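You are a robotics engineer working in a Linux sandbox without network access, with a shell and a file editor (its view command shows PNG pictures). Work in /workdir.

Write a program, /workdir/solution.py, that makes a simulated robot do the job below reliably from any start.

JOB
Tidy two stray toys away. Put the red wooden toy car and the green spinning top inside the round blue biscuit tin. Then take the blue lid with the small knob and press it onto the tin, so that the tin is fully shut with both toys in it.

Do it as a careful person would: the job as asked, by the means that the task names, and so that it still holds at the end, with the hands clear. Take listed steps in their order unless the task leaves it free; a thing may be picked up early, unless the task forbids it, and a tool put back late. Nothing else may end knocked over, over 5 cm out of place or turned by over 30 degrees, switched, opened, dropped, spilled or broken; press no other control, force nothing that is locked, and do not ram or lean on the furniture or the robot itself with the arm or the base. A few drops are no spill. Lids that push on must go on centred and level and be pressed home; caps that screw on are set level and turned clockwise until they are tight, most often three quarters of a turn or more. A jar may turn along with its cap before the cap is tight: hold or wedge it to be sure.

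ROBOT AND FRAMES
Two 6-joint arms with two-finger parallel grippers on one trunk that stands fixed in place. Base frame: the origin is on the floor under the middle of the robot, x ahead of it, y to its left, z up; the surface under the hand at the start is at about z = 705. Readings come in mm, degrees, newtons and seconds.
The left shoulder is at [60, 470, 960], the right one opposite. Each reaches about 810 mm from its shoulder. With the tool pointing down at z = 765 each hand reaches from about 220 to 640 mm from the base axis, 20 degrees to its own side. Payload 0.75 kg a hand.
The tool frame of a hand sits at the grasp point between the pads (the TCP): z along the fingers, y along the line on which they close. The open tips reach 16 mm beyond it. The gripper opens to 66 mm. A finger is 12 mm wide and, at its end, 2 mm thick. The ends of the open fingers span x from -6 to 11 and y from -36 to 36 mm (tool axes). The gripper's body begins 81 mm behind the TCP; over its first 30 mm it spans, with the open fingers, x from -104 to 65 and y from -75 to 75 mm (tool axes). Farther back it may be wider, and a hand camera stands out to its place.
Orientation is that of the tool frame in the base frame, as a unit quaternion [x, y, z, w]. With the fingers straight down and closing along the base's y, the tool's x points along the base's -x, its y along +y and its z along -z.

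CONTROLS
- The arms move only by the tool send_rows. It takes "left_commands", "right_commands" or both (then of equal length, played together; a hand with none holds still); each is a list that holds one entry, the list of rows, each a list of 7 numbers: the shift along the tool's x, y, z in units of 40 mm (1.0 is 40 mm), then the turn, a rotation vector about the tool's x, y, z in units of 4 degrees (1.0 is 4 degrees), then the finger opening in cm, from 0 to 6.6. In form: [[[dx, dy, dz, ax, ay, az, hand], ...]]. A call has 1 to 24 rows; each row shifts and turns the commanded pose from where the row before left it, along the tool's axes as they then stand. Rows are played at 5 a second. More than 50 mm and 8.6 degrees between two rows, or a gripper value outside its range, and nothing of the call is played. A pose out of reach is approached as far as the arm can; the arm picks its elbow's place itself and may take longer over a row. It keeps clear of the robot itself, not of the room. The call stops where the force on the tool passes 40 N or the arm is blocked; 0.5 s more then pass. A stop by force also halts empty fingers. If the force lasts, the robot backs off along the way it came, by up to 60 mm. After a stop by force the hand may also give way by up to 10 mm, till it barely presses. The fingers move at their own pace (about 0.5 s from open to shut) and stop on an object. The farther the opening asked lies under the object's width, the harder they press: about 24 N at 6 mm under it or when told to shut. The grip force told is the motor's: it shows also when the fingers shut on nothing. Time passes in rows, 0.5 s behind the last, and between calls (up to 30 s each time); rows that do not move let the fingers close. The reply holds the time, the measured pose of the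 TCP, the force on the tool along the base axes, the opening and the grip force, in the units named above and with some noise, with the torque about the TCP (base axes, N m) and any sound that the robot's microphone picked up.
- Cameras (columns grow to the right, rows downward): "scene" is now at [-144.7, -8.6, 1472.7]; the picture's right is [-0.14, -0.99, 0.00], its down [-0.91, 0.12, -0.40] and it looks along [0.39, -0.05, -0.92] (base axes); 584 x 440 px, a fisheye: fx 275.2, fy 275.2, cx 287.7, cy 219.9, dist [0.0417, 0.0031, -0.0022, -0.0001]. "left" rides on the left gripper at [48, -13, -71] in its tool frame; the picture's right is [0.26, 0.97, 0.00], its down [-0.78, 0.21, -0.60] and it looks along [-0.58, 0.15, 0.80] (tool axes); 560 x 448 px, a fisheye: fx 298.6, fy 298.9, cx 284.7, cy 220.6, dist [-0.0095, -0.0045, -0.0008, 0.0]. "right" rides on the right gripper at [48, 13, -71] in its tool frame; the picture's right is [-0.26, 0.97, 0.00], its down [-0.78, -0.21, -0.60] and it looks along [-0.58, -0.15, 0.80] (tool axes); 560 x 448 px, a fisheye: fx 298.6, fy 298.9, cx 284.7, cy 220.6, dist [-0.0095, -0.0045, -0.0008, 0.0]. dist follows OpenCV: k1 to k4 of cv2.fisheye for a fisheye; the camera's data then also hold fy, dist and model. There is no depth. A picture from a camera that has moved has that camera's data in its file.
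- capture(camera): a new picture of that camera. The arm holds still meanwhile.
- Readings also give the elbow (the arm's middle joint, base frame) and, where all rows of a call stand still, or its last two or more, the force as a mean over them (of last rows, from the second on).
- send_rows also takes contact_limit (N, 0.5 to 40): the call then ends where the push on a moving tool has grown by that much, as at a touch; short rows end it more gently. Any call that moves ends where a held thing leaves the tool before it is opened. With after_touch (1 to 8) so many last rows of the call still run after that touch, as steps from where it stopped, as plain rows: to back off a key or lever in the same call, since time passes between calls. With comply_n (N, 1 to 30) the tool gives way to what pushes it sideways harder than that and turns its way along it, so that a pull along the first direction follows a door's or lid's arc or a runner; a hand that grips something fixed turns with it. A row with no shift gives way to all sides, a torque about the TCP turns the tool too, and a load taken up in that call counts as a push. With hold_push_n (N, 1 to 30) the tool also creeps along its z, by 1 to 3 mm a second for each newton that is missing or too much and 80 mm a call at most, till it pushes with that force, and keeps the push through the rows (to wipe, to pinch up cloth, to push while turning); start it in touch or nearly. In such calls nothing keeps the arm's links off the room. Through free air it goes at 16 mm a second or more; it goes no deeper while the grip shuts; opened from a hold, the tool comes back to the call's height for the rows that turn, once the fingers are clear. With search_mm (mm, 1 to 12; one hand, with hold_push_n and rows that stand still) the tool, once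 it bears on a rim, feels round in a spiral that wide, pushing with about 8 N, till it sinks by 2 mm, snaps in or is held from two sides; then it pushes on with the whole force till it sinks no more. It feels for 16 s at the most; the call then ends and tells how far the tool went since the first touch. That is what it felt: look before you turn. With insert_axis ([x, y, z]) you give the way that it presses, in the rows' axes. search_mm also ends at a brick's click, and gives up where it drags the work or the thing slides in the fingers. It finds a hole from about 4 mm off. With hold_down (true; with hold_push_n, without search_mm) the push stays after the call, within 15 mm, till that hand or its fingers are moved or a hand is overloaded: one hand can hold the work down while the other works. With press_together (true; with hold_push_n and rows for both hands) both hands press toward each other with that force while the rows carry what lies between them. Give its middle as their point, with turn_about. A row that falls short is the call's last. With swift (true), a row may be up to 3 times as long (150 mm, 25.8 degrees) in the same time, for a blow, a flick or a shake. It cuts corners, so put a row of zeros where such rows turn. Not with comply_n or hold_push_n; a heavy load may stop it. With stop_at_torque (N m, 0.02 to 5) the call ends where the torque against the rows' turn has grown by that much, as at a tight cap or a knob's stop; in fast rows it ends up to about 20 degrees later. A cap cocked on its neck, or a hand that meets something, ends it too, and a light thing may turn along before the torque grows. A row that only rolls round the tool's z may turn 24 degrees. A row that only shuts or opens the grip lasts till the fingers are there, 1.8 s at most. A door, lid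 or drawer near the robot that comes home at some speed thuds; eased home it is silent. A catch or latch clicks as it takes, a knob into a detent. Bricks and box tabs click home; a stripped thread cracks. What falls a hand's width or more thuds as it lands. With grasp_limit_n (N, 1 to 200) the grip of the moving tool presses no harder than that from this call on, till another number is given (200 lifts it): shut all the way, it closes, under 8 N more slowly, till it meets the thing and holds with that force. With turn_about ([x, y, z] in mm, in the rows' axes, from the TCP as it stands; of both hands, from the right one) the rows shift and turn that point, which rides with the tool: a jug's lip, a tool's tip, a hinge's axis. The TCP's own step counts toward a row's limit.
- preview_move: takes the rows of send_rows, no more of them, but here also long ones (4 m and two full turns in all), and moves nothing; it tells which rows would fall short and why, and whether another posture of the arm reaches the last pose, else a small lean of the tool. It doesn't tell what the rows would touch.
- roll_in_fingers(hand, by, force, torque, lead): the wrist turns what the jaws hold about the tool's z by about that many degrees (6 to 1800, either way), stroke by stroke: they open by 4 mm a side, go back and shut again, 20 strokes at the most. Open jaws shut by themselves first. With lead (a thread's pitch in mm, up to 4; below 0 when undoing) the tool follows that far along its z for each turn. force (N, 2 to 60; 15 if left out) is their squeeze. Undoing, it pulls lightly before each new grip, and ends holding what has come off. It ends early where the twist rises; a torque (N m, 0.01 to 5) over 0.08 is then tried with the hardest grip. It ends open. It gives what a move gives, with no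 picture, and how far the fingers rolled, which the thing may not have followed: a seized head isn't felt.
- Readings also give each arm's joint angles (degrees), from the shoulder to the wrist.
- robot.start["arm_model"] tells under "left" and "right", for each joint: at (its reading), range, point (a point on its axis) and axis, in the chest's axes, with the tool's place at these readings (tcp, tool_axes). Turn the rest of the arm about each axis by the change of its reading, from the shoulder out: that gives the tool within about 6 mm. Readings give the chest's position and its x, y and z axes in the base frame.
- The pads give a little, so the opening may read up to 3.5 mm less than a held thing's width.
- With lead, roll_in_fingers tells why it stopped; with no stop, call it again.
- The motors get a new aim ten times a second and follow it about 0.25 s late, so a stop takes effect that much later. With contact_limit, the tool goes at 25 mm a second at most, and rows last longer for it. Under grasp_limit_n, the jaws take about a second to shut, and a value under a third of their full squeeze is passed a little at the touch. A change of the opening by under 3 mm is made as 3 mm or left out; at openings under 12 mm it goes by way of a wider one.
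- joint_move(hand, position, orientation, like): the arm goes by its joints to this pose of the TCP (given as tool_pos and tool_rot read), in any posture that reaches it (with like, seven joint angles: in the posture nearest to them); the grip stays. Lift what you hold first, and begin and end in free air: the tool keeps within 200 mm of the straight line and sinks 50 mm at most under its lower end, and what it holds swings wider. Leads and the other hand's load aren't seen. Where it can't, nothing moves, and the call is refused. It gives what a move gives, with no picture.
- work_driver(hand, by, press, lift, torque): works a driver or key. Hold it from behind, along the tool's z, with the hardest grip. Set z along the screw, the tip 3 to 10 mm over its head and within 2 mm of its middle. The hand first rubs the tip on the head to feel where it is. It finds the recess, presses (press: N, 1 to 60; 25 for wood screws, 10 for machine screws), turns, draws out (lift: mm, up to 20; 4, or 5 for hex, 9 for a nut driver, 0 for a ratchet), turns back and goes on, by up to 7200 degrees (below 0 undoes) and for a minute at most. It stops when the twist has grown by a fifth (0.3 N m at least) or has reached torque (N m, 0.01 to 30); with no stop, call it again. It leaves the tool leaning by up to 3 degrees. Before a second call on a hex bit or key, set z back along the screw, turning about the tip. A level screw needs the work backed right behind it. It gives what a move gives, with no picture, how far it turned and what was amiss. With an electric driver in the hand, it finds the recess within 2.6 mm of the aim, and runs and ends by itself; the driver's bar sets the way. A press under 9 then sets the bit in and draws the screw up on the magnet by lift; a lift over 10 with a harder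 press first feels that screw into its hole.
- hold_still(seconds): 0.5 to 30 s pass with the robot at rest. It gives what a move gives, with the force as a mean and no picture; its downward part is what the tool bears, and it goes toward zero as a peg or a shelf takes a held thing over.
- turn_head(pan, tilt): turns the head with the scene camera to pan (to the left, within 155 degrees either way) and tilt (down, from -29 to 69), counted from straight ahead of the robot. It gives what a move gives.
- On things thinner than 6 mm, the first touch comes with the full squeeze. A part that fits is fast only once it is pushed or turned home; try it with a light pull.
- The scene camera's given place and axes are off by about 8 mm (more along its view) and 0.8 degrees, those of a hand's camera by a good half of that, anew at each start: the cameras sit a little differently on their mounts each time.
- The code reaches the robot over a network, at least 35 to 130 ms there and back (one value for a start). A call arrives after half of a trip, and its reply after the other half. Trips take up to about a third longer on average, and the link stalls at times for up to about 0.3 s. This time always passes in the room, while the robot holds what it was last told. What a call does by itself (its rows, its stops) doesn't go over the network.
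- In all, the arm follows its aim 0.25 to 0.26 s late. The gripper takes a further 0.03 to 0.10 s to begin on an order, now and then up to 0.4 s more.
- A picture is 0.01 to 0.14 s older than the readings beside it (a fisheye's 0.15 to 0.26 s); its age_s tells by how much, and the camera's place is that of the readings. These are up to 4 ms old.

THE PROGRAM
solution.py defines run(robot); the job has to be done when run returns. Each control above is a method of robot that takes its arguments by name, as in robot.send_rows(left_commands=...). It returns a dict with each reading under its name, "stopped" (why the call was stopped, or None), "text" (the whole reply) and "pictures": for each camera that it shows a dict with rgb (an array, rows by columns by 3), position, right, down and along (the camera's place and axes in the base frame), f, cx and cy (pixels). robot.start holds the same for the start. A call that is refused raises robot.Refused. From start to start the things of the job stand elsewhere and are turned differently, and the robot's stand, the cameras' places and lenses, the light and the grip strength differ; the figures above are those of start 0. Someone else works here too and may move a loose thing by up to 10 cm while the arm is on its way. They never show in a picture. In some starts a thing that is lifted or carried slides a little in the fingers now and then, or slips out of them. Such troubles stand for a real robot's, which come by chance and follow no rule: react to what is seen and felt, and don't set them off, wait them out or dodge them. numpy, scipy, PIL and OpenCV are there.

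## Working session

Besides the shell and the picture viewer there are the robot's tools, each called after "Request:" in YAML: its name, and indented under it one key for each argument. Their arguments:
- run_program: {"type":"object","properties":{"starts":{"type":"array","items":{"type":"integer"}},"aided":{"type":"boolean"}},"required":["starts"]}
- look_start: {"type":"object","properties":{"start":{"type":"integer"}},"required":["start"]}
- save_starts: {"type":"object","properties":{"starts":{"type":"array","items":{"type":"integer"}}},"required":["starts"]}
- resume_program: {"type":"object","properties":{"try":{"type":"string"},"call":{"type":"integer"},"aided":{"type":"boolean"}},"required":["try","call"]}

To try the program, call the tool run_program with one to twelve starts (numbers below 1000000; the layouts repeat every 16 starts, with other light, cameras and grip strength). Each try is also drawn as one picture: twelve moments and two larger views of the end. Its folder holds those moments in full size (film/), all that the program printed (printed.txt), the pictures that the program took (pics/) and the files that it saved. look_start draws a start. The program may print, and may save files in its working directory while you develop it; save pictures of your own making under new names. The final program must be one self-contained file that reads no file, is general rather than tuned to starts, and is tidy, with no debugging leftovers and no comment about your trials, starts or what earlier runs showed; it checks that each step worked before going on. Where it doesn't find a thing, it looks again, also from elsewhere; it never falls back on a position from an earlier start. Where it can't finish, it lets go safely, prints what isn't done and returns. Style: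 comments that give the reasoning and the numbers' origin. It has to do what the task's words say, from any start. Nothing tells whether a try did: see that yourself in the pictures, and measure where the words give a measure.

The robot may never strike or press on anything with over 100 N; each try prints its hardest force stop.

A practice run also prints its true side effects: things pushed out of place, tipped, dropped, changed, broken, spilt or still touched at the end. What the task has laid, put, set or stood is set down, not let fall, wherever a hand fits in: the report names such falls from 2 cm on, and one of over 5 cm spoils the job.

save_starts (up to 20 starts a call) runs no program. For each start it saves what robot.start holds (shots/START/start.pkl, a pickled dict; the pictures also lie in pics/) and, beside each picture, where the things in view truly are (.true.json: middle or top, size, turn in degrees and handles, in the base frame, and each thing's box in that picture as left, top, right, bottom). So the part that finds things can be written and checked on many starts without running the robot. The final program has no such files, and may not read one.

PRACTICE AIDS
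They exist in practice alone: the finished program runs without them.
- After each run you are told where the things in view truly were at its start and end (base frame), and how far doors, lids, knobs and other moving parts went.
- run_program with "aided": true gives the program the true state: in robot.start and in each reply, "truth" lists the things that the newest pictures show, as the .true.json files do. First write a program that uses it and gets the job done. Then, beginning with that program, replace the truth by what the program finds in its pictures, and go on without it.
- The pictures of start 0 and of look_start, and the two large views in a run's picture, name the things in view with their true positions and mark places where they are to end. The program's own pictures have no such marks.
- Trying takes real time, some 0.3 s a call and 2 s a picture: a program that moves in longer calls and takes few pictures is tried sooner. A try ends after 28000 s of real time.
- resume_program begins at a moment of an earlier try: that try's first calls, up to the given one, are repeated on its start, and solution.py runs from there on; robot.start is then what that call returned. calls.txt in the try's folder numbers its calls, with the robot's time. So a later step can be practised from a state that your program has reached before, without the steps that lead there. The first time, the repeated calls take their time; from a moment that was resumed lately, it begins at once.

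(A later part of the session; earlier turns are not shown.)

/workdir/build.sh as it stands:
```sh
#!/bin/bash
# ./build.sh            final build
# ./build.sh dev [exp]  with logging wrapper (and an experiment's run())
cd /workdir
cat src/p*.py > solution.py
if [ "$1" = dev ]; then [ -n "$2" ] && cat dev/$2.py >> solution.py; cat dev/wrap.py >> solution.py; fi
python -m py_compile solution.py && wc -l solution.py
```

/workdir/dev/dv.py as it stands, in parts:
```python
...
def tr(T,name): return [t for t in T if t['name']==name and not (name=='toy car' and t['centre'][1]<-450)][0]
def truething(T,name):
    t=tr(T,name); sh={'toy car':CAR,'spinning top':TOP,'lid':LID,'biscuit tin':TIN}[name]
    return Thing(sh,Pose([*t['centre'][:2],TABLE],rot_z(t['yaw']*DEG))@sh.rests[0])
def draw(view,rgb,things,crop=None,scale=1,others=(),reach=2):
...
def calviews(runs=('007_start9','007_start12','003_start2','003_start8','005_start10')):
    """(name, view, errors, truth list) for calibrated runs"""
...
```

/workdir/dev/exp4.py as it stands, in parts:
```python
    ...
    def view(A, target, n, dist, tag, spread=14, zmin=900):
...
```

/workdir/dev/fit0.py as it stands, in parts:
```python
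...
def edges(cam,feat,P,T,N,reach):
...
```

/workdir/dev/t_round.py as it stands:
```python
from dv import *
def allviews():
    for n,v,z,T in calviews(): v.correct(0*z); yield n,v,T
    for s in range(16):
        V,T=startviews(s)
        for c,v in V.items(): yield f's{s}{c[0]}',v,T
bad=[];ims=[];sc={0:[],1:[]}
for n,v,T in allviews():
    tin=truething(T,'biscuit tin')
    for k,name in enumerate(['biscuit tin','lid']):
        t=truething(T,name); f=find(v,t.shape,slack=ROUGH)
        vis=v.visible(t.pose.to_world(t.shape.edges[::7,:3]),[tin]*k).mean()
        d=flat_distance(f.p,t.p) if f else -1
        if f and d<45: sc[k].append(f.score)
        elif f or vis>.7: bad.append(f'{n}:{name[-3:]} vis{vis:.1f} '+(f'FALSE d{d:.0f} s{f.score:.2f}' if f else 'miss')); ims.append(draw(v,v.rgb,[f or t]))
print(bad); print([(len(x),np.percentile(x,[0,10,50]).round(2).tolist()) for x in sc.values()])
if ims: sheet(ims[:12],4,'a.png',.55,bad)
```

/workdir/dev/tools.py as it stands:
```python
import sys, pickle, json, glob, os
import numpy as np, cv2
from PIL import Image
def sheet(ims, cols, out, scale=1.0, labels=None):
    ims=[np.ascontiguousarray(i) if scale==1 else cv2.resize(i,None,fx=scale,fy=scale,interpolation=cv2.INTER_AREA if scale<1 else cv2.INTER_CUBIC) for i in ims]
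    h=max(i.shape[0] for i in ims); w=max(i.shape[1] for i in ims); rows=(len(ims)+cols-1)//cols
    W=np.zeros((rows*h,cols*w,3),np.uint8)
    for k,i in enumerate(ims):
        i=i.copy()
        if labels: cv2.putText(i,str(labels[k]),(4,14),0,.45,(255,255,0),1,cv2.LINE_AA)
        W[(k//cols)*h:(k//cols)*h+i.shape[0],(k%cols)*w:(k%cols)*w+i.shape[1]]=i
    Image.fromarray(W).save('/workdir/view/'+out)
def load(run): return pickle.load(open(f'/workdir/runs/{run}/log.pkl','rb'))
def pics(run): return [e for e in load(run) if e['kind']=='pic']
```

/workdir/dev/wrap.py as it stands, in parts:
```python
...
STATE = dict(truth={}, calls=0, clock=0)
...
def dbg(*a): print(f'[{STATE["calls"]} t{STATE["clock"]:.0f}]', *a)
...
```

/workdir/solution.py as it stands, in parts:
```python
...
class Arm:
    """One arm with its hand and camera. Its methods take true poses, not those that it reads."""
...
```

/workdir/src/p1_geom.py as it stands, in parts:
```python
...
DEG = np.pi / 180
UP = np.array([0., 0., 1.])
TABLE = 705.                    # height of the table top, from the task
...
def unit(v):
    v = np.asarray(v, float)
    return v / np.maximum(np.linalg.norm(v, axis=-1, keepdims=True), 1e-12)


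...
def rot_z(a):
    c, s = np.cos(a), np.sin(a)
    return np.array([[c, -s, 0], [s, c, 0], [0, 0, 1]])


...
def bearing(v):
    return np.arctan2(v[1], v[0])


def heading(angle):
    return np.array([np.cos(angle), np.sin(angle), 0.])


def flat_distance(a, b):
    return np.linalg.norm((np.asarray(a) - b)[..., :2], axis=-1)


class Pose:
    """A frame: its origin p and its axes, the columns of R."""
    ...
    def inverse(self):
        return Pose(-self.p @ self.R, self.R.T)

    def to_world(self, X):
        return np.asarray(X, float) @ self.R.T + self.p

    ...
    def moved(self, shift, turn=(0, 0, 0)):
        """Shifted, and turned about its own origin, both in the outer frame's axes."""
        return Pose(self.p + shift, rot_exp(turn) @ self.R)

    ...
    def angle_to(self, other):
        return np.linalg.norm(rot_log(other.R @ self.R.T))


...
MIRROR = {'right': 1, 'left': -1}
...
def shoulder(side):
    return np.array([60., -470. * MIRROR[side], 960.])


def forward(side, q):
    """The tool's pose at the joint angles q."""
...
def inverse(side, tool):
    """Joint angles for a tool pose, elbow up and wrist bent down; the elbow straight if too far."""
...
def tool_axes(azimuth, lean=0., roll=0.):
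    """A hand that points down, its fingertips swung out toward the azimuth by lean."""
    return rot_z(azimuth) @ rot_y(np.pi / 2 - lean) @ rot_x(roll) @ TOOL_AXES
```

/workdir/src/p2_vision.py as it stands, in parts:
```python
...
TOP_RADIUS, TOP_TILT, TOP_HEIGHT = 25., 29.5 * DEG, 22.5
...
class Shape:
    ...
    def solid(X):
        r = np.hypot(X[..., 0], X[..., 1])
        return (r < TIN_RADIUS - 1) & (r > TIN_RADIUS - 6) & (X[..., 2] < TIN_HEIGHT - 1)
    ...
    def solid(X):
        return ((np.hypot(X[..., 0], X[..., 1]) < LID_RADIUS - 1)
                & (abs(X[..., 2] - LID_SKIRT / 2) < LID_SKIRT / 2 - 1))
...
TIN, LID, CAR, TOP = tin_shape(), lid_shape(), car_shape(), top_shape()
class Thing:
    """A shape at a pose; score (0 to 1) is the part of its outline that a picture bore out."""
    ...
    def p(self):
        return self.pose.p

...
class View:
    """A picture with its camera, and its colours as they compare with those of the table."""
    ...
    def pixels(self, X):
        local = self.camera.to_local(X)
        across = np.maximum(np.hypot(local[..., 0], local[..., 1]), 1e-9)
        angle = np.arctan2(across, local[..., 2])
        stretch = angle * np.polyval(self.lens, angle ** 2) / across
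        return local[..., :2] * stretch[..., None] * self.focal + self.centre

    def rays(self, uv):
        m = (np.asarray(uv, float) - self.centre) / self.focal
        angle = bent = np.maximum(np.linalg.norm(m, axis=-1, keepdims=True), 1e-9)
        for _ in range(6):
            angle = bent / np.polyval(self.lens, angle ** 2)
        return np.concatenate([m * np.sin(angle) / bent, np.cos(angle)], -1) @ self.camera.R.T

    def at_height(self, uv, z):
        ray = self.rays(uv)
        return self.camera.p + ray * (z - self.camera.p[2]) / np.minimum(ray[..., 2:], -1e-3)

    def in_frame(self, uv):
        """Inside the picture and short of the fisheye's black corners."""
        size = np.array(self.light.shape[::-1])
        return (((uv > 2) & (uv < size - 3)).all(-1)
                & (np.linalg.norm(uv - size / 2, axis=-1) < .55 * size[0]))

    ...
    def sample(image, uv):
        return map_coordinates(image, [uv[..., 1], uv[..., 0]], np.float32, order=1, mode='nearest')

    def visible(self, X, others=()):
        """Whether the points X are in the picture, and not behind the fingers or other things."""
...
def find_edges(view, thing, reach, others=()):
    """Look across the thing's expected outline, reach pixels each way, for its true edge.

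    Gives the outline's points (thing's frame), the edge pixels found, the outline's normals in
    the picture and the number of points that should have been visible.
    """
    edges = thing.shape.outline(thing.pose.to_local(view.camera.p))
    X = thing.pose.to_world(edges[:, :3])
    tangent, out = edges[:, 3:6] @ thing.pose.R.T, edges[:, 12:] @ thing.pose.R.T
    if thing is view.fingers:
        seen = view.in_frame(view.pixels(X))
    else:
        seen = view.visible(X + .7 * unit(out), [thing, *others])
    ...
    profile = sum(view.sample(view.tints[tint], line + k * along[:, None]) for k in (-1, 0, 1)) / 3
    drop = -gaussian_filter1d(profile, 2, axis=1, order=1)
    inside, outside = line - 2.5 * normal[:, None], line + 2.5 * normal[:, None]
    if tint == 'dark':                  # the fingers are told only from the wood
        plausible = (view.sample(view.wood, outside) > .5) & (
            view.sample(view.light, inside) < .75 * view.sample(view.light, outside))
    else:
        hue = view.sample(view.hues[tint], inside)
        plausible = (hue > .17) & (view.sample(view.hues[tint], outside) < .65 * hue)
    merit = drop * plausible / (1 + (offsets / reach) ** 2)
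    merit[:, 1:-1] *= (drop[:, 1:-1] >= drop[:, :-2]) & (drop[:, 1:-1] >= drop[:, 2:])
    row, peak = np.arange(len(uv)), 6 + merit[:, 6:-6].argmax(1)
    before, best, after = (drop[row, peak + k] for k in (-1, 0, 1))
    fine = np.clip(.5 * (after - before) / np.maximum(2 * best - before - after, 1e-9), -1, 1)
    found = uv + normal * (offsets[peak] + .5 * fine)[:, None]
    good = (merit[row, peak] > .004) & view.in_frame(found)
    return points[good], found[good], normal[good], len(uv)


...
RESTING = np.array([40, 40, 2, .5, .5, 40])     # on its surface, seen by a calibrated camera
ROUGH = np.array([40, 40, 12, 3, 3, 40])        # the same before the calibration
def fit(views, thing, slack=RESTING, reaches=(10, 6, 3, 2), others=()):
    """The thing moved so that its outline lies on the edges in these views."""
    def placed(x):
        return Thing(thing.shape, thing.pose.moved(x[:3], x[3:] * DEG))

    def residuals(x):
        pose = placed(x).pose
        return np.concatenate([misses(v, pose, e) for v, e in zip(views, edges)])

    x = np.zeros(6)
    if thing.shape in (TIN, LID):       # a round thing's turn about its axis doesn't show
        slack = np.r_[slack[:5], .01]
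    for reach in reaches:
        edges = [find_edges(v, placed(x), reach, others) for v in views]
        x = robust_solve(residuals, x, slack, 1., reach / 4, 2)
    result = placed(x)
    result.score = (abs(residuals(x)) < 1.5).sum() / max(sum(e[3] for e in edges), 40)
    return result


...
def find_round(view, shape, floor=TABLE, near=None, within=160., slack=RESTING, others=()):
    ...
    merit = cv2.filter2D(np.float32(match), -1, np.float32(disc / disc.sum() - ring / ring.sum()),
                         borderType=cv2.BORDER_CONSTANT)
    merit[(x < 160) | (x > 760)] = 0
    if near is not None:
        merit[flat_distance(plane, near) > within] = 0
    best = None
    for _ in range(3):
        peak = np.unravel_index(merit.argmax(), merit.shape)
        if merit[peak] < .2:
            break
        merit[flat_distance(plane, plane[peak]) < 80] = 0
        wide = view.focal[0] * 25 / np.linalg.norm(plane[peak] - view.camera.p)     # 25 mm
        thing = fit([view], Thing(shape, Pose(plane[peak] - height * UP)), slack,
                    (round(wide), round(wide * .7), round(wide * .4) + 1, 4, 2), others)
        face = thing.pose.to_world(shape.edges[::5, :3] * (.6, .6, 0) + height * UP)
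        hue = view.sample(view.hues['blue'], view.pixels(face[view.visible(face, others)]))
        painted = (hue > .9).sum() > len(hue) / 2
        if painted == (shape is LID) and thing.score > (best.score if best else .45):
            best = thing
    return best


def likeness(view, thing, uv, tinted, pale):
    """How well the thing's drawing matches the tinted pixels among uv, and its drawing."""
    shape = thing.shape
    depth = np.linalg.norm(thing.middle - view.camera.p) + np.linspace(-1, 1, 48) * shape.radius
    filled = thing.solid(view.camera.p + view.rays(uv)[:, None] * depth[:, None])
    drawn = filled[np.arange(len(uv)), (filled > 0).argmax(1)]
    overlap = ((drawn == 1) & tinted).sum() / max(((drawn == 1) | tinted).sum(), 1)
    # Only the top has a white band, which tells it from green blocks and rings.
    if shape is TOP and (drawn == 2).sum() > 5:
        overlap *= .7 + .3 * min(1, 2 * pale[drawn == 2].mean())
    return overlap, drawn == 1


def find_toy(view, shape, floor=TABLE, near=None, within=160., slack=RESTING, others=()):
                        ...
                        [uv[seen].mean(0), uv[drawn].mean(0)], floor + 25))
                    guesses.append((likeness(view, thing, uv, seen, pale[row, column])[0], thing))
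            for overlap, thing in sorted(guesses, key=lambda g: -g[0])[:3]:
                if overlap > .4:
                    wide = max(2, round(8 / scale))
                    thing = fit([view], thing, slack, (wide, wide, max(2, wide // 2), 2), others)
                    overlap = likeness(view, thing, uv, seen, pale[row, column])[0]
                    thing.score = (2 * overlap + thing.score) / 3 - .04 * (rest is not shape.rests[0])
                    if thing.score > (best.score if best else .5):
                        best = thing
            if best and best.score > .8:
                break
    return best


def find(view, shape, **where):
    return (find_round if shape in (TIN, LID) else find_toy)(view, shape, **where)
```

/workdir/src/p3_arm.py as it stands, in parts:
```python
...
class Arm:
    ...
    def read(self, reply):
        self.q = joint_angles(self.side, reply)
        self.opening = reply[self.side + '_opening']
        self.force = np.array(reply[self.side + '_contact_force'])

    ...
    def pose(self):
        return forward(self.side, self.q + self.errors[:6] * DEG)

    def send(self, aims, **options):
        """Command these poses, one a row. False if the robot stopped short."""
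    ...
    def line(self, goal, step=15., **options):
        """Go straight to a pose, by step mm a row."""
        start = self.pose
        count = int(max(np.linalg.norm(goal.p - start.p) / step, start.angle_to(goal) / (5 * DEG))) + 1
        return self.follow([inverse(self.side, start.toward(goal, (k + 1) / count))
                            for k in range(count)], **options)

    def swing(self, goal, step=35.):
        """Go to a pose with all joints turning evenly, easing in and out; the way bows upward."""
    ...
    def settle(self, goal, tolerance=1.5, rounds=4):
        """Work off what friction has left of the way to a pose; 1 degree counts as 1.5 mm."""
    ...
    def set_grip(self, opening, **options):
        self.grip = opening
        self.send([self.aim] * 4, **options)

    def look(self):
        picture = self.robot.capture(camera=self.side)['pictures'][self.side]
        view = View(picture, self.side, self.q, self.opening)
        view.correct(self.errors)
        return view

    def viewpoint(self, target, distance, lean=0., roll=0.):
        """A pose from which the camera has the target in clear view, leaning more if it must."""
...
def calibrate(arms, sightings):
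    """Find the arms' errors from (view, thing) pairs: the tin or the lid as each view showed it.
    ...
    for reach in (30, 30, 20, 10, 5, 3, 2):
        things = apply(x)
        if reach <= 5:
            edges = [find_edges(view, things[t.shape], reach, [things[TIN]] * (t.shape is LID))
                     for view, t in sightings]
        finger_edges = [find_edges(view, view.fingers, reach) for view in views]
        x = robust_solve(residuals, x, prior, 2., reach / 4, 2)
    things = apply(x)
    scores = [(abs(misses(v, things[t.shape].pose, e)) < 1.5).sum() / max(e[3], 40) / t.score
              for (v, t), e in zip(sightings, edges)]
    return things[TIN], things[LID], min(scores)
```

```bash
cd /workdir && python - <<'E'
s=open('src/p2_vision.py').read()
s=s.replace("return points[good], found[good], normal[good], len(uv)","return points[good], found[good], normal[good], max(len(uv), len(edges) / 2)")
s=s.replace("the picture and the number of points that should have been visible.","the picture and the number of points that ought to show (half of the outline at least).")
s=s.replace("(abs(residuals(x)) < 1.5).sum() / max(sum(e[3] for e in edges), 40)","(abs(residuals(x)) < 1.5).sum() / sum(e[3] for e in edges)")
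s=s.replace("if merit[peak] < .2:","if merit[peak] < .28:").replace("thing.score > (best.score if best else .45)","thing.score > (best.score if best else .5)")
open('src/p2_vision.py','w').write(s)
s=open('src/p3_arm.py').read(); s=s.replace("max(e[3], 40)","e[3]"); open('src/p3_arm.py','w').write(s)
E
cd dev; python t_round.py; cat > t_toy.py <<'E'
from dv import *
import time
name=sys.argv[1]; good=[]; bad=[]; ims=[]; t0=time.time(); err=[]
for n,v,z,T in calviews():
    tin=truething(T,'biscuit tin'); t=truething(T,name)
    vis=v.visible(t.pose.to_world(t.shape.edges[::7,:3]),[tin]).mean(); dist=np.linalg.norm(t.p-v.camera.p)
    f=find(v,t.shape,others=[tin]); d=flat_distance(f.p,t.p) if f else -1
    if f and d<25: good.append(round(f.score,2)); err.append((d,f.pose.angle_to(t.pose)/DEG))
    elif f or (vis>.8 and dist<450): bad.append(f'{n} v{vis:.1f} r{dist:.0f} '+(f'F{d:.0f} s{f.score:.2f}' if f else 'miss')); ims.append(draw(v,v.rgb,[f or t],crop=((f or t).p,40),scale=2))
print(bad); print(len(good),np.percentile(good,[0,5,25,50]).round(2).tolist(),np.percentile(err,[50,90,100],axis=0).T,round(time.time()-t0))
if ims: sheet(ims[:40],10,'a.png',1,bad)
E
python t_toy.py 'toy car'; python t_toy.py 'spinning top'
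```

```text
['9l10:lid vis0.6 FALSE d50 s0.68', '12l10:tin vis0.9 miss', '12l11:lid vis0.5 FALSE d66 s0.67', '2l29:lid vis0.7 miss', '10l32:tin vis1.0 FALSE d77 s0.63', '10l34:tin vis0.3 FALSE d75 s0.87', '10l46:lid vis0.0 FALSE d186 s0.64', '10l48:lid vis0.1 FALSE d182 s0.58', 's0r:tin vis0.1 FALSE d527 s0.55']
[(153, [0.64, 0.77, 0.93]), (131, [0.57, 0.75, 0.97])]
['9r1 v0.3 r423 F605 s0.75', '12r3 v0.0 r509 F648 s0.51', '12r4 v0.2 r615 F630 s0.69', '12l10 v0.2 r248 F37 s0.58', '2r17 v0.0 r508 F621 s0.51', '2l28 v0.2 r486 F64 s0.57', '2l29 v0.0 r305 F437 s0.65', '8r11 v0.0 r447 F472 s0.58', '8r12 v0.0 r518 F463 s0.67', '8r15 v0.0 r414 F474 s0.58', '8l28 v0.0 r362 F622 s0.52', '10r5 v0.0 r685 F510 s0.62', '10r6 v0.0 r658 F678 s0.58', '10r7 v0.2 r614 F30 s0.65', '10r9 v0.0 r624 F686 s0.54', '10r12 v0.0 r707 F722 s0.75', '10l19 v0.0 r620 F482 s0.73', '10l50 v0.0 r295 F502 s0.63']
85 [0.58, 0.71, 0.87, 0.92] [[  2.9   4.6  16.7]
 [  0.4   1.3 180. ]] 77
['9r3 v0.0 r395 F114 s0.82', '9r4 v0.0 r530 F320 s0.62', '9l11 v0.1 r351 F135 s0.60', '9l12 v0.0 r369 F102 s0.81', '12r3 v0.0 r422 F137 s0.90', '12r4 v0.0 r563 F354 s0.62', '12l9 v0.0 r331 F137 s0.74', '12l12 v0.0 r360 F121 s0.61', '12l13 v0.0 r374 F626 s0.64', '2r0 v0.0 r476 F124 s0.75', '2r2 v0.3 r445 F122 s0.77', '2r6 v0.0 r387 F174 s0.89', '2r7 v0.7 r426 F132 s0.78', '2r8 v0.4 r439 F123 s0.81', '2r10 v0.6 r442 F319 s0.67', '2r12 v1.0 r366 F119 s0.83', '2r13 v0.5 r485 F316 s0.85', '2r14 v0.6 r469 F318 s0.70', '2r17 v1.0 r471 F116 s0.85', '2l24 v0.4 r358 F314 s0.67', '2l25 v0.6 r369 F316 s0.60', '2l29 v0.3 r301 F313 s0.72', '8r0 v0.7 r484 F312 s0.74', '8r2 v0.6 r438 F116 s0.77', '8r3 v0.9 r391 F171 s0.80', '8r4 v1.0 r421 F312 s0.70', '8r5 v0.7 r446 F312 s0.90', '8r6 v0.0 r380 F309 s0.91', '8r7 v0.8 r411 F122 s0.88', '8r8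 v0.1 r426 F115 s0.84', '8r11 v0.6 r434 F109 s0.78', '8r12 v0.2 r476 F308 s0.92', '8r13 v0.4 r464 F117 s0.85', '8r15 v0.7 r365 F113 s0.65', '8r16 v0.7 r365 F114 s0.73', '8r17 v0.7 r365 F564 s0.64', '8l18 v0.4 r451 F105 s0.72', '8l25 v0.4 r385 F108 s0.88', '8l26 v0.1 r492 F220 s0.68', '8l29 v0.0 r436 F120 s0.57', '8l32 v0.0 r445 F309 s0.71', '8l33 v0.4 r441 F308 s0.69', '10r0 v0.1 r459 F105 s0.86', '10r8 v0.0 r412 F323 s0.67', '10r10 v0.0 r584 F326 s0.63', '10r11 v0.0 r584 F326 s0.60', '10r12 v0.0 r584 F326 s0.61', '10l15 v1.0 r427 F87 s0.78', '10l18 v1.0 r517 F87 s0.71', '10l22 v0.0 r428 F321 s0.80', '10l23 v0.0 r387 F97 s0.56', '10l24 v0.0 r499 F94 s0.78', '10l32 v0.4 r440 F85 s0.51', '10l34 v0.0 r476 F96 s0.68', '10l39 v1.0 r407 F311 s0.70', '10l42 v1.0 r185 F86 s0.65', '10l43 v1.0 r159 F94 s0.85', '10l45 v1.0 r177 F96 s0.91', '10l46 v1.0 r197 F84 s0.80', '10l47 v1.0 r188 F306 s0.59', '10l48 v1.0 r190 F91 s0.60', '10l49 v1.0 r160 F307 s0.84', '10l51 v1.0 r162 F93 s0.91']
70 [0.66, 0.7, 0.79, 0.84] [[ 5.3  7.3 10.8]
 [ 2.6  4.9  9.1]] 104
```

View /workdir/view/a.png

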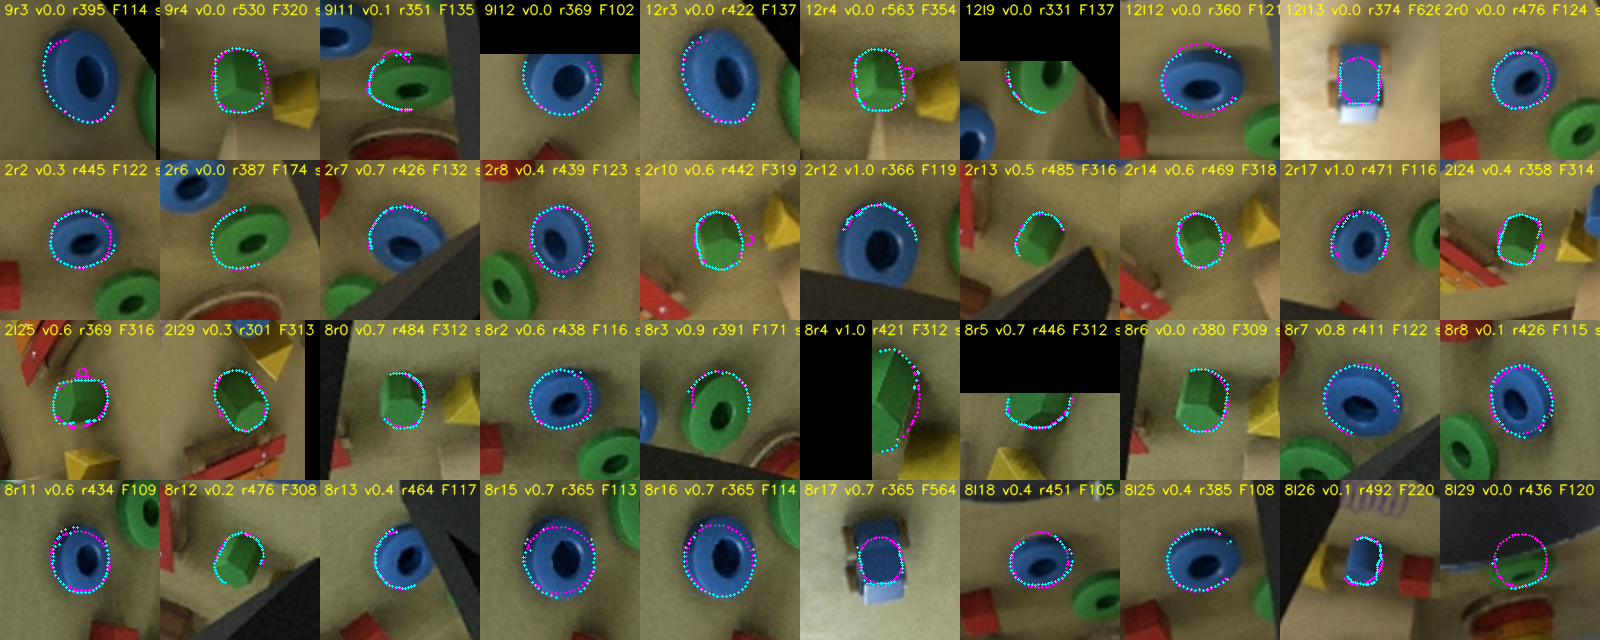

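```bash
cd /workdir/dev && cat > t_col2.py <<'E'
from dv import *
np.set_printoptions(precision=2)
R={}
def views():
    for n,v,z,T in calviews(): yield n,v,T
for n,v,T in views():
    tin=truething(T,'biscuit tin')
    for name in ['spinning top','green stacking ring','green hexagon block','blue stacking ring','toy car','red cube block','sponge']:
        try: t=tr(T,name)
        except IndexError: continue
        c=np.array(t['centre'],float); d=np.linalg.norm(c-v.camera.p)
        if d>450 or not v.visible(c+np.array([[0,0,0],[20,0,0],[-20,0,0],[0,20,0],[0,-20,0.]]),[tin]).all(): continue
        g=np.linspace(-25,25,21)*v.focal[0]/d; uv=v.pixels(c)+np.stack(np.meshgrid(g,g),-1).reshape(-1,2)
        k='red' if name in('toy car','red cube block') else 'green'
        h,b,l=(v.sample(x,uv) for x in (v.hues[k],v.hues['blue'],v.light)); m=h>.22
        if m.sum()>30: R.setdefault((name,n.split('r')[0].split('l')[0]),[]).append([np.median(h[m]),np.median(b[m]),np.median(b[m]/h[m]),np.median(l[m]),np.percentile(b[m],95)])
for k in sorted(R): x=np.array(R[k]); print(k,len(x),x.min(0),x.max(0))
E
python t_col2.py
```

```text
('blue stacking ring', '10') 10 [ 0.25 -0.23 -0.53  0.38  1.62] [0.38 1.7  6.2  0.55 2.22]
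('blue stacking ring', '12') 5 [0.27 1.63 5.22 0.43 1.92] [0.31 1.77 6.32 0.57 2.18]
('blue stacking ring', '2') 1 [0.27 1.56 5.76 0.48 1.97] [0.27 1.56 5.76 0.48 1.97]
('blue stacking ring', '8') 5 [0.27 1.55 5.25 0.46 1.89] [0.29 1.61 5.81 0.49 1.98]
('blue stacking ring', '9') 5 [0.27 1.56 5.45 0.46 2.08] [0.32 1.81 6.5  0.54 2.37]
('green hexagon block', '10') 2 [ 0.47 -0.46 -0.89  0.48 -0.23] [ 0.61 -0.38 -0.65  0.74 -0.02]
('green hexagon block', '12') 1 [ 0.65 -0.43 -0.66  0.68 -0.29] [ 0.65 -0.43 -0.66  0.68 -0.29]
('green hexagon block', '9') 2 [ 0.63 -0.47 -0.79  0.63 -0.27] [ 0.67 -0.44 -0.67  0.71 -0.22]
('green stacking ring', '10') 5 [ 0.56 -0.36 -0.59  0.71 -0.24] [ 0.64 -0.34 -0.56  0.78 -0.12]
('green stacking ring', '12') 2 [ 0.63 -0.41 -0.64  0.62 -0.28] [ 0.66 -0.4  -0.63  0.63 -0.24]
('red cube block', '10') 8 [ 0.6  -0.03 -0.05  0.43  0.1 ] [0.74 0.06 0.09 0.82 0.3 ]
('red cube block', '12') 3 [ 0.68 -0.03 -0.05  0.5   0.06] [0.73 0.01 0.02 0.72 0.09]
('red cube block', '2') 1 [ 0.69 -0.03 -0.04  0.63  0.08] [ 0.69 -0.03 -0.04  0.63  0.08]
('red cube block', '8') 1 [0.7  0.02 0.03 0.63 0.11] [0.7  0.02 0.03 0.63 0.11]
('red cube block', '9') 1 [ 0.74 -0.02 -0.03  0.58  0.06] [ 0.74 -0.02 -0.03  0.58  0.06]
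('spinning top', '10') 17 [ 0.35 -0.31 -0.86  0.34  0.01] [ 0.53 -0.05 -0.13  0.8   1.37]
('spinning top', '12') 8 [ 0.44 -0.21 -0.37  0.52  0.01] [ 0.51 -0.12 -0.26  0.74  0.13]
('spinning top', '2') 13 [ 0.39 -0.18 -0.4   0.56 -0.03] [ 0.47 -0.13 -0.28  0.75  0.09]
('spinning top', '8') 5 [ 0.37 -0.19 -0.43  0.44  0.02] [ 0.49 -0.09 -0.24  0.62  0.17]
('spinning top', '9') 8 [ 0.4  -0.2  -0.49  0.5   0.07] [ 0.47 -0.11 -0.28  0.67  0.16]
('toy car', '10') 14 [0.69 0.02 0.02 0.48 0.1 ] [0.8  0.15 0.21 0.86 0.38]
('toy car', '12') 3 [0.5  0.05 0.06 0.78 0.11] [0.78 0.19 0.35 0.97 0.39]
('toy car', '2') 7 [ 0.76 -0.01 -0.01  0.6   0.07] [0.79 0.07 0.09 0.77 0.14]
('toy car', '8') 7 [0.57 0.08 0.1  0.76 0.14] [0.76 0.18 0.28 0.88 0.36]
('toy car', '9') 6 [ 0.79 -0.   -0.    0.56  0.09] [0.84 0.1  0.13 0.81 0.26]
```

```bash
cd /workdir && python - <<'E'
s=open('src/p2_vision.py').read()
a=s.index("def likeness("); b=s.index("def find(view")
s=s[:a]+'''def drawing(view, thing, uv):
    """Which of the pixels uv would show the thing's own tint."""
    depth = np.linalg.norm(thing.middle - view.camera.p) + np.linspace(-1, 1, 48) * thing.shape.radius
    filled = thing.solid(view.camera.p + view.rays(uv)[:, None] * depth[:, None])
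    return filled[np.arange(len(uv)), (filled > 0).argmax(1)] == 1


def white_band(view, thing, others):
    """The part of the top's band that shows pale; this tells it from green blocks and rings."""
    out = np.array([heading(a) for a in np.arange(0, 360, 5) * DEG]) @ thing.pose.R.T
    X = thing.p + TOP_RADIUS * out
    facing = ((out * unit(view.camera.p - X)).sum(1) > .4) & view.visible(X + out, others)
    uv = view.pixels(X[facing])
    pale = (view.sample(view.hues['green'], uv) < .25) & (view.sample(view.hues['blue'], uv) > .1)
    return pale.sum() / max(len(uv), 12)


def find_toy(view, shape, floor=TABLE, near=None, within=160., slack=RESTING, others=()):
    """The car or the top, lying at the height floor; None if the picture doesn't show it.

    Each patch of the toy's tint and about its size is compared with drawings of the toy, turned
    every way; the best drawings are fitted to the edges.
    """
    def overlap(thing):
        drawn = drawing(view, thing, uv)
        return (drawn & patch).sum() / max((drawn | patch).sum(), 1)

    # The car's red hue is 0.5 to 0.8 and the top's green one 0.35 to 0.5; blue paint has some too.
    tinted = (view.hues[shape.tint] > (.4 if shape is CAR else .22)) & (view.hues['blue'] < .6)
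    bridged = cv2.dilate(np.uint8(tinted), np.ones((9, 9) if shape is TOP else (3, 3), np.uint8))
    count, labels = cv2.connectedComponents(bridged)
    labels[~tinted], best = 0, None
    for label in range(1, count):
        pixels = np.argwhere(labels == label)[:, ::-1]
        spot = view.at_height(pixels.mean(0), floor + 25)
        scale = np.linalg.norm(spot - view.camera.p) / view.focal[0]    # mm per pixel
        area = len(pixels) * scale ** 2 / (4500 if shape is CAR else 1700)      # of a whole toy's
        on_table = 180 < spot[0] < 720 and abs(spot[1]) < 620
        if len(pixels) < 25 or not on_table or not .3 < area < 2.4 or (
                near is not None and flat_distance(spot, near) > within):
            continue
        grid = np.linspace(-1.25, 1.25, 36) * shape.radius / scale
        uv = (pixels.mean(0) + np.stack(np.meshgrid(grid, grid), -1).reshape(-1, 2)).round()
        uv = uv[view.in_frame(uv)]
        uv = uv[view.visible(view.at_height(uv, floor + 25), others)]
        patch = labels[tuple(uv.astype(int).T[::-1])] == label
        if patch.sum() < 10:
            continue
        for rest in shape.rests:
            guesses = [Thing(shape, Pose((*spot[:2], floor), rot_z(yaw)) @ rest)
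                       for yaw in np.arange(0, 360, 30) * DEG]
            for thing in guesses:
                drawn = drawing(view, thing, uv)
                if drawn.any():
                    thing.pose.p += np.subtract(*view.at_height(
                        [uv[patch].mean(0), uv[drawn].mean(0)], floor + 25))
                    thing.score = overlap(thing)
            for thing in sorted(guesses, key=lambda guess: -guess.score)[:4]:
                if thing.score < .4:
                    break
                wide = max(2, round(8 / scale))
                thing = fit([view], thing, slack, (wide, wide, max(2, wide // 2), 2), others)
                thing.score = (2 * overlap(thing) + thing.score) / 3 - .03 * (rest is not shape.rests[0])
                if shape is TOP:
                    thing.score *= .6 + .4 * min(1, 1.5 * white_band(view, thing, others))
                if thing.score > (best.score if best else .68):
                    best = thing
            if best and best.score > .85:
                break
    return best


'''+s[b:]
open('src/p2_vision.py','w').write(s)
E
cd dev; python t_toy.py 'toy car' & sleep 1; python t_toy.py 'spinning top'; wait
```

```text
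['9r1 v0.3 r423 F605 s0.73', '12r4 v0.2 r615 F630 s0.72', '10r12 v0.0 r707 F722 s0.75']
83 [0.69, 0.77, 0.89, 0.94] [[  2.9   4.3  15.9]
 [  0.4   1.2 179.1]] 62
['12r1 v1.0 r433 miss', '12r6 v1.0 r428 miss', '12r7 v1.0 r329 miss', '10l37 v1.0 r330 miss', '10l38 v1.0 r341 miss', '10l39 v1.0 r407 miss', '10l47 v1.0 r188 miss', '10l49 v1.0 r160 F305 s0.84']
77 [0.69, 0.72, 0.79, 0.84] [[ 4.9  7.3 10.8]
 [ 2.6  4.7  9.1]] 84
```

View /workdir/view/a.png

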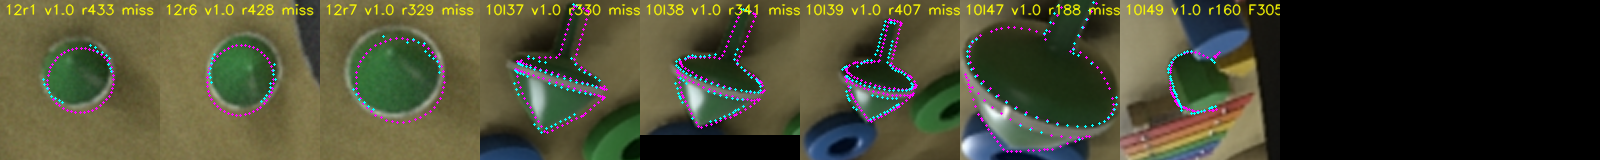

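```bash
cd /workdir && python - <<'E'
s=open('src/p2_vision.py').read()
s=s.replace("(.4 if shape is CAR else .22)","(.35 if shape is CAR else .15)")
s=s.replace("The car's red hue is 0.5 to 0.8 and the top's green one 0.35 to 0.5; blue paint has some too.","The car's red hue is 0.5 to 0.8, the top's green one 0.2 to 0.5; blue paint has some too.")
s=s.replace('''    pale = (view.sample(view.hues['green'], uv) < .25) & (view.sample(view.hues['blue'], uv) > .1)
    return pale.sum() / max(len(uv), 12)''','''    green, blue = view.sample(view.hues['green'], uv), view.sample(view.hues['blue'], uv)
    return ((green < .25) & (blue > .1) & (blue < .7)).sum() / max(len(uv), 12)''')
s=s.replace('''        grid = np.linspace(-1.25''','''        green, blue = (np.median(view.hues[k][labels == label]) for k in ('green', 'blue'))
        if shape is TOP and blue < -.6 * green:     # the other green toys are yellower
            continue
        grid = np.linspace(-1.25''')
s=s.replace("plausible = (hue > .17)","plausible = (hue > .13)")
open('src/p2_vision.py','w').write(s)
E
cd dev; python t_toy.py 'toy car' & sleep 1; python t_toy.py 'spinning top'; wait; python t_round.py
```

```text
['12r1 v1.0 r433 miss', '12r6 v1.0 r428 miss', '12r7 v1.0 r329 miss', '10l37 v1.0 r330 miss', '10l39 v1.0 r407 miss', '10l44 v1.0 r192 miss', '10l47 v1.0 r188 miss', '10l49 v1.0 r160 miss']
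84 [0.68, 0.7, 0.81, 0.84] [[  5.1   7.3  11.7]
 [  2.6   5.2 167.4]] 44
['9r1 v0.3 r423 F605 s0.77', '12r4 v0.2 r615 F630 s0.73', '10r12 v0.0 r707 F722 s0.74']
84 [0.69, 0.73, 0.89, 0.94] [[  2.9   4.4  24.4]
 [  0.4   1.4 180. ]] 62
['9l10:lid vis0.6 FALSE d50 s0.68', '12l10:tin vis0.9 miss', '12l11:lid vis0.5 FALSE d66 s0.67', '2l29:lid vis0.7 miss', '10l32:tin vis1.0 FALSE d77 s0.63', '10l34:tin vis0.3 FALSE d75 s0.87', '10l46:lid vis0.0 FALSE d186 s0.64', '10l48:lid vis0.1 FALSE d182 s0.58', 's0r:tin vis0.1 FALSE d527 s0.55']
[(154, [0.64, 0.77, 0.93]), (131, [0.57, 0.75, 0.97])]
```

```bash
cd /workdir/dev && cat > t_dbg.py <<'E'
from dv import *
ims=[]
for n,v,z,T in calviews(('005_start10',)):
    if n in ('10l37','10l44','10l47','10l49','10l45'):
        t=truething(T,'spinning top'); t=fit([v],t); c=v.pixels(t.p).astype(int); h=70
        cr=lambda im:np.pad(im,((h,h),(h,h),(0,0)))[c[1]:c[1]+2*h,c[0]:c[0]+2*h]
        g=v.hues['green']; m=np.dstack([np.clip(g*500,0,255)*(g>.15),np.clip(g*500,0,255),np.clip(v.hues['blue']*300,0,255)]).astype(np.uint8)
        ims+=[cr(v.rgb),cr(m)]; print(n,round(t.score,2),white_band(v,t,[]))
sheet(ims,10,'a.png',1.15)
E
python t_dbg.py
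```

```text
10l37 0.84 1.0
10l44 0.47 1.0
10l45 0.79 1.0
10l47 0.5 1.0
10l49 0.77 1.0
```

View /workdir/view/a.png

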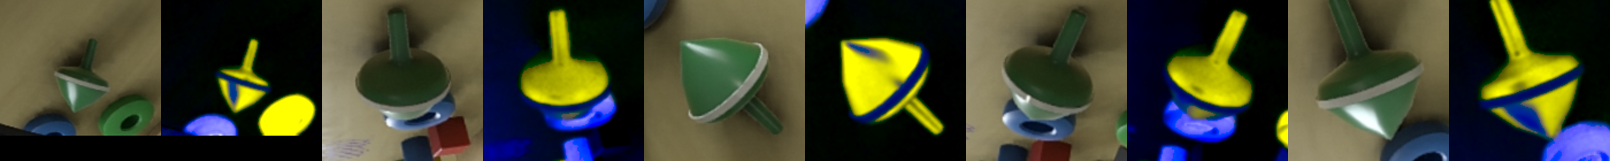

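```bash
cd /workdir && python - <<'E'
s=open('src/p2_vision.py').read()
a=s.index("def drawing("); b=s.index("def white_band")
s=s[:a]+'''def stencil(view, thing, uv):
    """For a grid of pixels: 1 where the thing's own tint would show, -1 in a margin round that."""
    depth = np.linalg.norm(thing.middle - view.camera.p) + np.linspace(-1, 1, 48) * thing.shape.radius
    filled = thing.solid(view.camera.p + view.rays(uv)[..., None, :] * depth[:, None])
    drawn = np.float32(np.take_along_axis(filled, (filled > 0).argmax(-1)[..., None], -1)[..., 0] == 1)
    return 2 * drawn - cv2.dilate(drawn, np.ones((5, 5), np.uint8))


'''+s[b:]
a=s.index("def find_toy("); b=s.index("def find(view")
s=s[:a]+'''def match_toy(view, shape, spot, floor, tinted, slack, others):
    """The toy as it best explains the tinted pixels round a spot, with its score.

    Stencils of the toy, turned every way, are slid over the picture; the best are fitted.
    """
    scale = np.linalg.norm(spot - view.camera.p) / view.focal[0]        # mm per pixel
    grid = np.arange(-29, 30) * shape.radius / 14 / scale
    uv = view.pixels(spot) + np.stack(np.meshgrid(grid, grid), -1)
    under = view.at_height(uv, spot[2])
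    seen = view.visible(under.reshape(-1, 3), others).reshape(under.shape[:2])
    patch = view.sample(tinted, uv) > .5
    glare = (view.sample(view.light, uv) > .8) & (view.sample(view.hues['blue'], uv) > .15) & ~patch
    image = np.float32((2 * patch - 1) * seen)
    best = Thing(shape, Pose())
    for rest in shape.rests:
        guesses = [Thing(shape, Pose(floor * UP, rot_z(yaw)) @ rest) for yaw in np.arange(0, 360, 30) * DEG]
        for thing in guesses:
            thing.pose.p[:2] += (spot - thing.middle)[:2]
            kernel = stencil(view, thing, uv[11:-11, 11:-11])
            merit = cv2.filter2D(image, -1, kernel / abs(kernel).sum(), borderType=cv2.BORDER_CONSTANT)
            thing.pose.p += under.reshape(-1, 3)[merit.argmax()] - spot
            thing.score = merit.max()
        for thing in sorted(guesses, key=lambda guess: -guess.score)[:4]:
            if thing.score < .4:
                break
            wide = max(2, round(6 / scale))
            thing = fit([view], thing, slack, (wide, wide, max(2, wide // 2), 2), others)
            kernel = stencil(view, thing, uv)
            hit = (kernel > 0) & seen & patch
            missed = seen & (((kernel > 0) & ~patch) * (1 - .6 * glare) + ((kernel < 0) & patch) > 0)
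            overlap = hit.sum() / max(hit.sum() + missed.sum() - .6 * (missed & glare).sum(),
                                      .6 * (kernel > 0).sum(), 1)
            thing.score = (2 * overlap + thing.score) / 3 - .03 * (rest is not shape.rests[0])
            if shape is TOP:
                thing.score *= .6 + .4 * min(1, 1.5 * white_band(view, thing, others))
            best = max(best, thing, key=lambda t: t.score)
        if best.score > .85:
            break
    return best


def find_toy(view, shape, floor=TABLE, near=None, within=160., slack=RESTING, others=()):
    """The car or the top, lying at the height floor; None if the picture doesn't show it."""
    # The car's red hue is 0.5 to 0.8, the top's green one 0.2 to 0.5; blue paint has some too.
    tinted = (view.hues[shape.tint] > (.35 if shape is CAR else .15)) & (view.hues['blue'] < .6)
    _, _, stats, middles = cv2.connectedComponentsWithStats(np.uint8(tinted))
    best = None
    for count, middle in zip(stats[1:, cv2.CC_STAT_AREA], middles[1:]):
        spot = view.at_height(middle, floor + 25)
        area = count * (np.linalg.norm(spot - view.camera.p) / view.focal[0]) ** 2
        big_enough = count > 25 and 1 < area / (1500 if shape is CAR else 350) < 20
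        on_table = 180 < spot[0] < 720 and abs(spot[1]) < 620
        if big_enough and on_table and (near is None or flat_distance(spot, near) < within):
            thing = match_toy(view, shape, spot, floor, np.float32(tinted), slack, others)
            if thing.score > (best.score if best else .68):
                best = thing
    return best


'''+s[b:]
s=s.replace("missed = seen & (((kernel > 0) & ~patch) * (1 - .6 * glare) + ((kernel < 0) & patch) > 0)","missed = seen & np.where(patch, kernel < 0, kernel > 0)")
open('src/p2_vision.py','w').write(s)
E
cd dev; python t_toy.py 'toy car' & sleep 1; python t_toy.py 'spinning top'; wait
```

```text
['10r12 v0.0 r707 F682 s0.70']
75 [0.72, 0.82, 0.91, 0.94] [[  3.    4.3   8.8]
 [  0.4   1.2 178.8]] 61
['12r1 v1.0 r433 miss', '12r6 v1.0 r428 miss', '12r7 v1.0 r329 miss']
81 [0.72, 0.8, 0.84, 0.87] [[ 4.9  7.3 10.8]
 [ 2.6  4.6  9.2]] 107
```

```bash
cd /workdir && sed -i 's/if thing.score > (best.score if best else .68):/if thing.score > (best.score if best else .7):/' src/p2_vision.py && cat > src/p5_job.py <<'E'


# ---------------------------------------------------------------- the job

NAMES = {TIN: 'the tin', LID: 'the lid', CAR: 'the red car', TOP: 'the green top'}
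# Views for the calibration: the thing aimed at, distance, lean and roll (degrees). They differ
# widely in the wrist's angles, so that each joint's offset shows.
SURVEY = {'right': [(TIN, 280, 25, 45), (TIN, 300, 0, 0), (LID, 280, 0, 75), (LID, 300, 25, 0),
                    (LID, 280, 0, -75), (TIN, 280, 15, -50)],
          'left': [(TIN, 280, 20, 60), (TIN, 330, 8, 0), (TIN, 280, 30, 10), (TIN, 280, 20, -70),
                   (TIN, 250, 8, -30)]}


class Unfinished(Exception):
    """The job can't be taken further."""


class Job:
    def __init__(self, robot):
        self.robot = robot
        self.arms = {side: Arm(robot, side) for side in MIRROR}
        self.known = {}         # each thing as it was last seen

    def park(self, arm):
        arm.swing(Pose(shoulder(arm.side) + (250, 0, 20), tool_axes(0)))

    def overview(self):
        return View(self.robot.capture(camera='scene')['pictures']['scene'])

    def survey(self):
        """Calibrate both arms; once more if the views disagree, as when a thing was moved."""
        for arm in self.arms.values():
            self.park(arm)
        self.robot.turn_head(pan=0, tilt=55)
        view = self.overview()
        for shape in (TIN, LID):
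            self.known[shape] = find(view, shape, slack=ROUGH)
        for _ in range(3):
            sightings = []
            for side, arm in self.arms.items():
                arm.errors = np.zeros(12)
                for aim, distance, lean, roll in SURVEY[side]:
                    pose = arm.viewpoint(self.known[aim].p + 40 * UP, distance, lean * DEG, roll * DEG)
                    if pose is None:
                        continue
                    arm.swing(pose)
                    view, others = arm.look(), []
                    for shape in (TIN, LID):
                        thing = find(view, shape, near=self.known[shape].p, slack=ROUGH, others=others)
                        if thing and thing.score > .7:
                            sightings.append((view, thing))
                        others = [thing or self.known[TIN]]
                self.park(arm)
            self.known[TIN], self.known[LID], score = calibrate(self.arms, sightings)
            dbg('survey', len(sightings), round(score, 2), *(a.errors for a in self.arms.values()), self.known[TIN].p, self.known[LID].p)
            if score > .7:
                return
        raise Unfinished('the arms could not be calibrated')
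E
cat > dev/exp7.py <<'E'

def run(robot):
    job = Job(robot); job.survey()
    R, L = job.arms['right'], job.arms['left']; tin, lid = job.known[TIN], job.known[LID]
    def tl():
        a, b = STATE['truth']['lid'], STATE['truth']['biscuit tin']; return np.subtract(a['centre'], b['centre']), a['foot_top_z'], a['tilt'], b['centre']
    az = bearing(lid.p - shoulder('right')); az2 = bearing(tin.p - shoulder('right'))
    g = Pose(lid.p + (13 + 16 + 3) * UP, tool_axes(az))
    R.swing(g.moved(90 * UP)); v = R.look(); lid = fit([v], lid); dbg('lid', lid.p, lid.score)
    g = Pose((*lid.p[:2], TABLE + 13 + 16 + 3), tool_axes(az))
    R.line(g.moved(15 * UP)); R.settle(g.moved(15 * UP), 1); R.line(g, 5); R.settle(g, 1); dbg('at knob', R.pose.p - g.p)
    R.set_grip(0); dbg('opening', R.opening, STATE['last']['right_grip_force'])
    held = R.pose.inverse() @ Pose((*lid.p[:2], TABLE)); R.look()
    L.swing(L.viewpoint(tin.p + 70 * UP, 270, 35 * DEG)); vl = L.look(); tin = fit([vl], tin); dbg('tin', tin.p, tin.score)
    R.line(g.moved(110 * UP)); R.look()
    def over(dx, dz): return Pose(tin.p + (dx, 0, dz), rot_z(az2 - az)) @ held.inverse()
    R.swing(over(0, 105))
    for dx in (6, 4, 2.5, 1, 0):
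        R.line(over(dx, 92)); R.settle(over(dx, 92), .7, 6)
        vl, vr = L.look(), R.look(); f = fit([vl, vr], Thing(LID, R.pose @ held), np.array([5, 5, 5, 4, 4, 1.])); e = R.pose @ held
        dbg('dx', dx, 'expected', e.p - tin.p, 'seen', f.p - tin.p, f.pose.R[:2, 2] / DEG, round(f.score, 2), tl())
        held = R.pose.inverse() @ Pose(f.p, e.R); R.settle(over(dx, 92), .7, 6)
        R.line(over(dx, 68), 3, free=False); dbg(' low', (R.pose @ held).p - tin.p, R.force)
        vl = L.look(); dbg('  ', tl())
        R.send([R.aim] * 10, hold_push_n=12); R.aim = forward('right', R.q + R.sag); dbg(' push', (R.pose @ held).p - tin.p, R.force)
        vl, vr = L.look(), R.look(); f = fit([vl, vr], Thing(LID, R.pose @ held), np.array([5, 5, 5, 4, 4, 1.])); dbg('   seen', f.p - tin.p, f.pose.R[:2, 2] / DEG, round(f.score, 2), tl())
        if STATE['truth']['lid']['foot_top_z'][0] < 784: break
        R.line(over(dx, 95), 5, free=False)
    print(STATE['last'].get('text'))
    R.send([R.aim] * 10, hold_push_n=28); print(STATE['last']['text']); R.aim = forward('right', R.q + R.sag); L.look(); dbg(' push', (R.pose @ held).p - tin.p, R.force, tl())
    R.set_grip(50); R.line(R.pose.moved(100 * UP), free=False); R.look(); L.look(); dbg(tl(), STATE['truth']['lid'])
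E
./build.sh dev exp7
```

```text
885 solution.py
```

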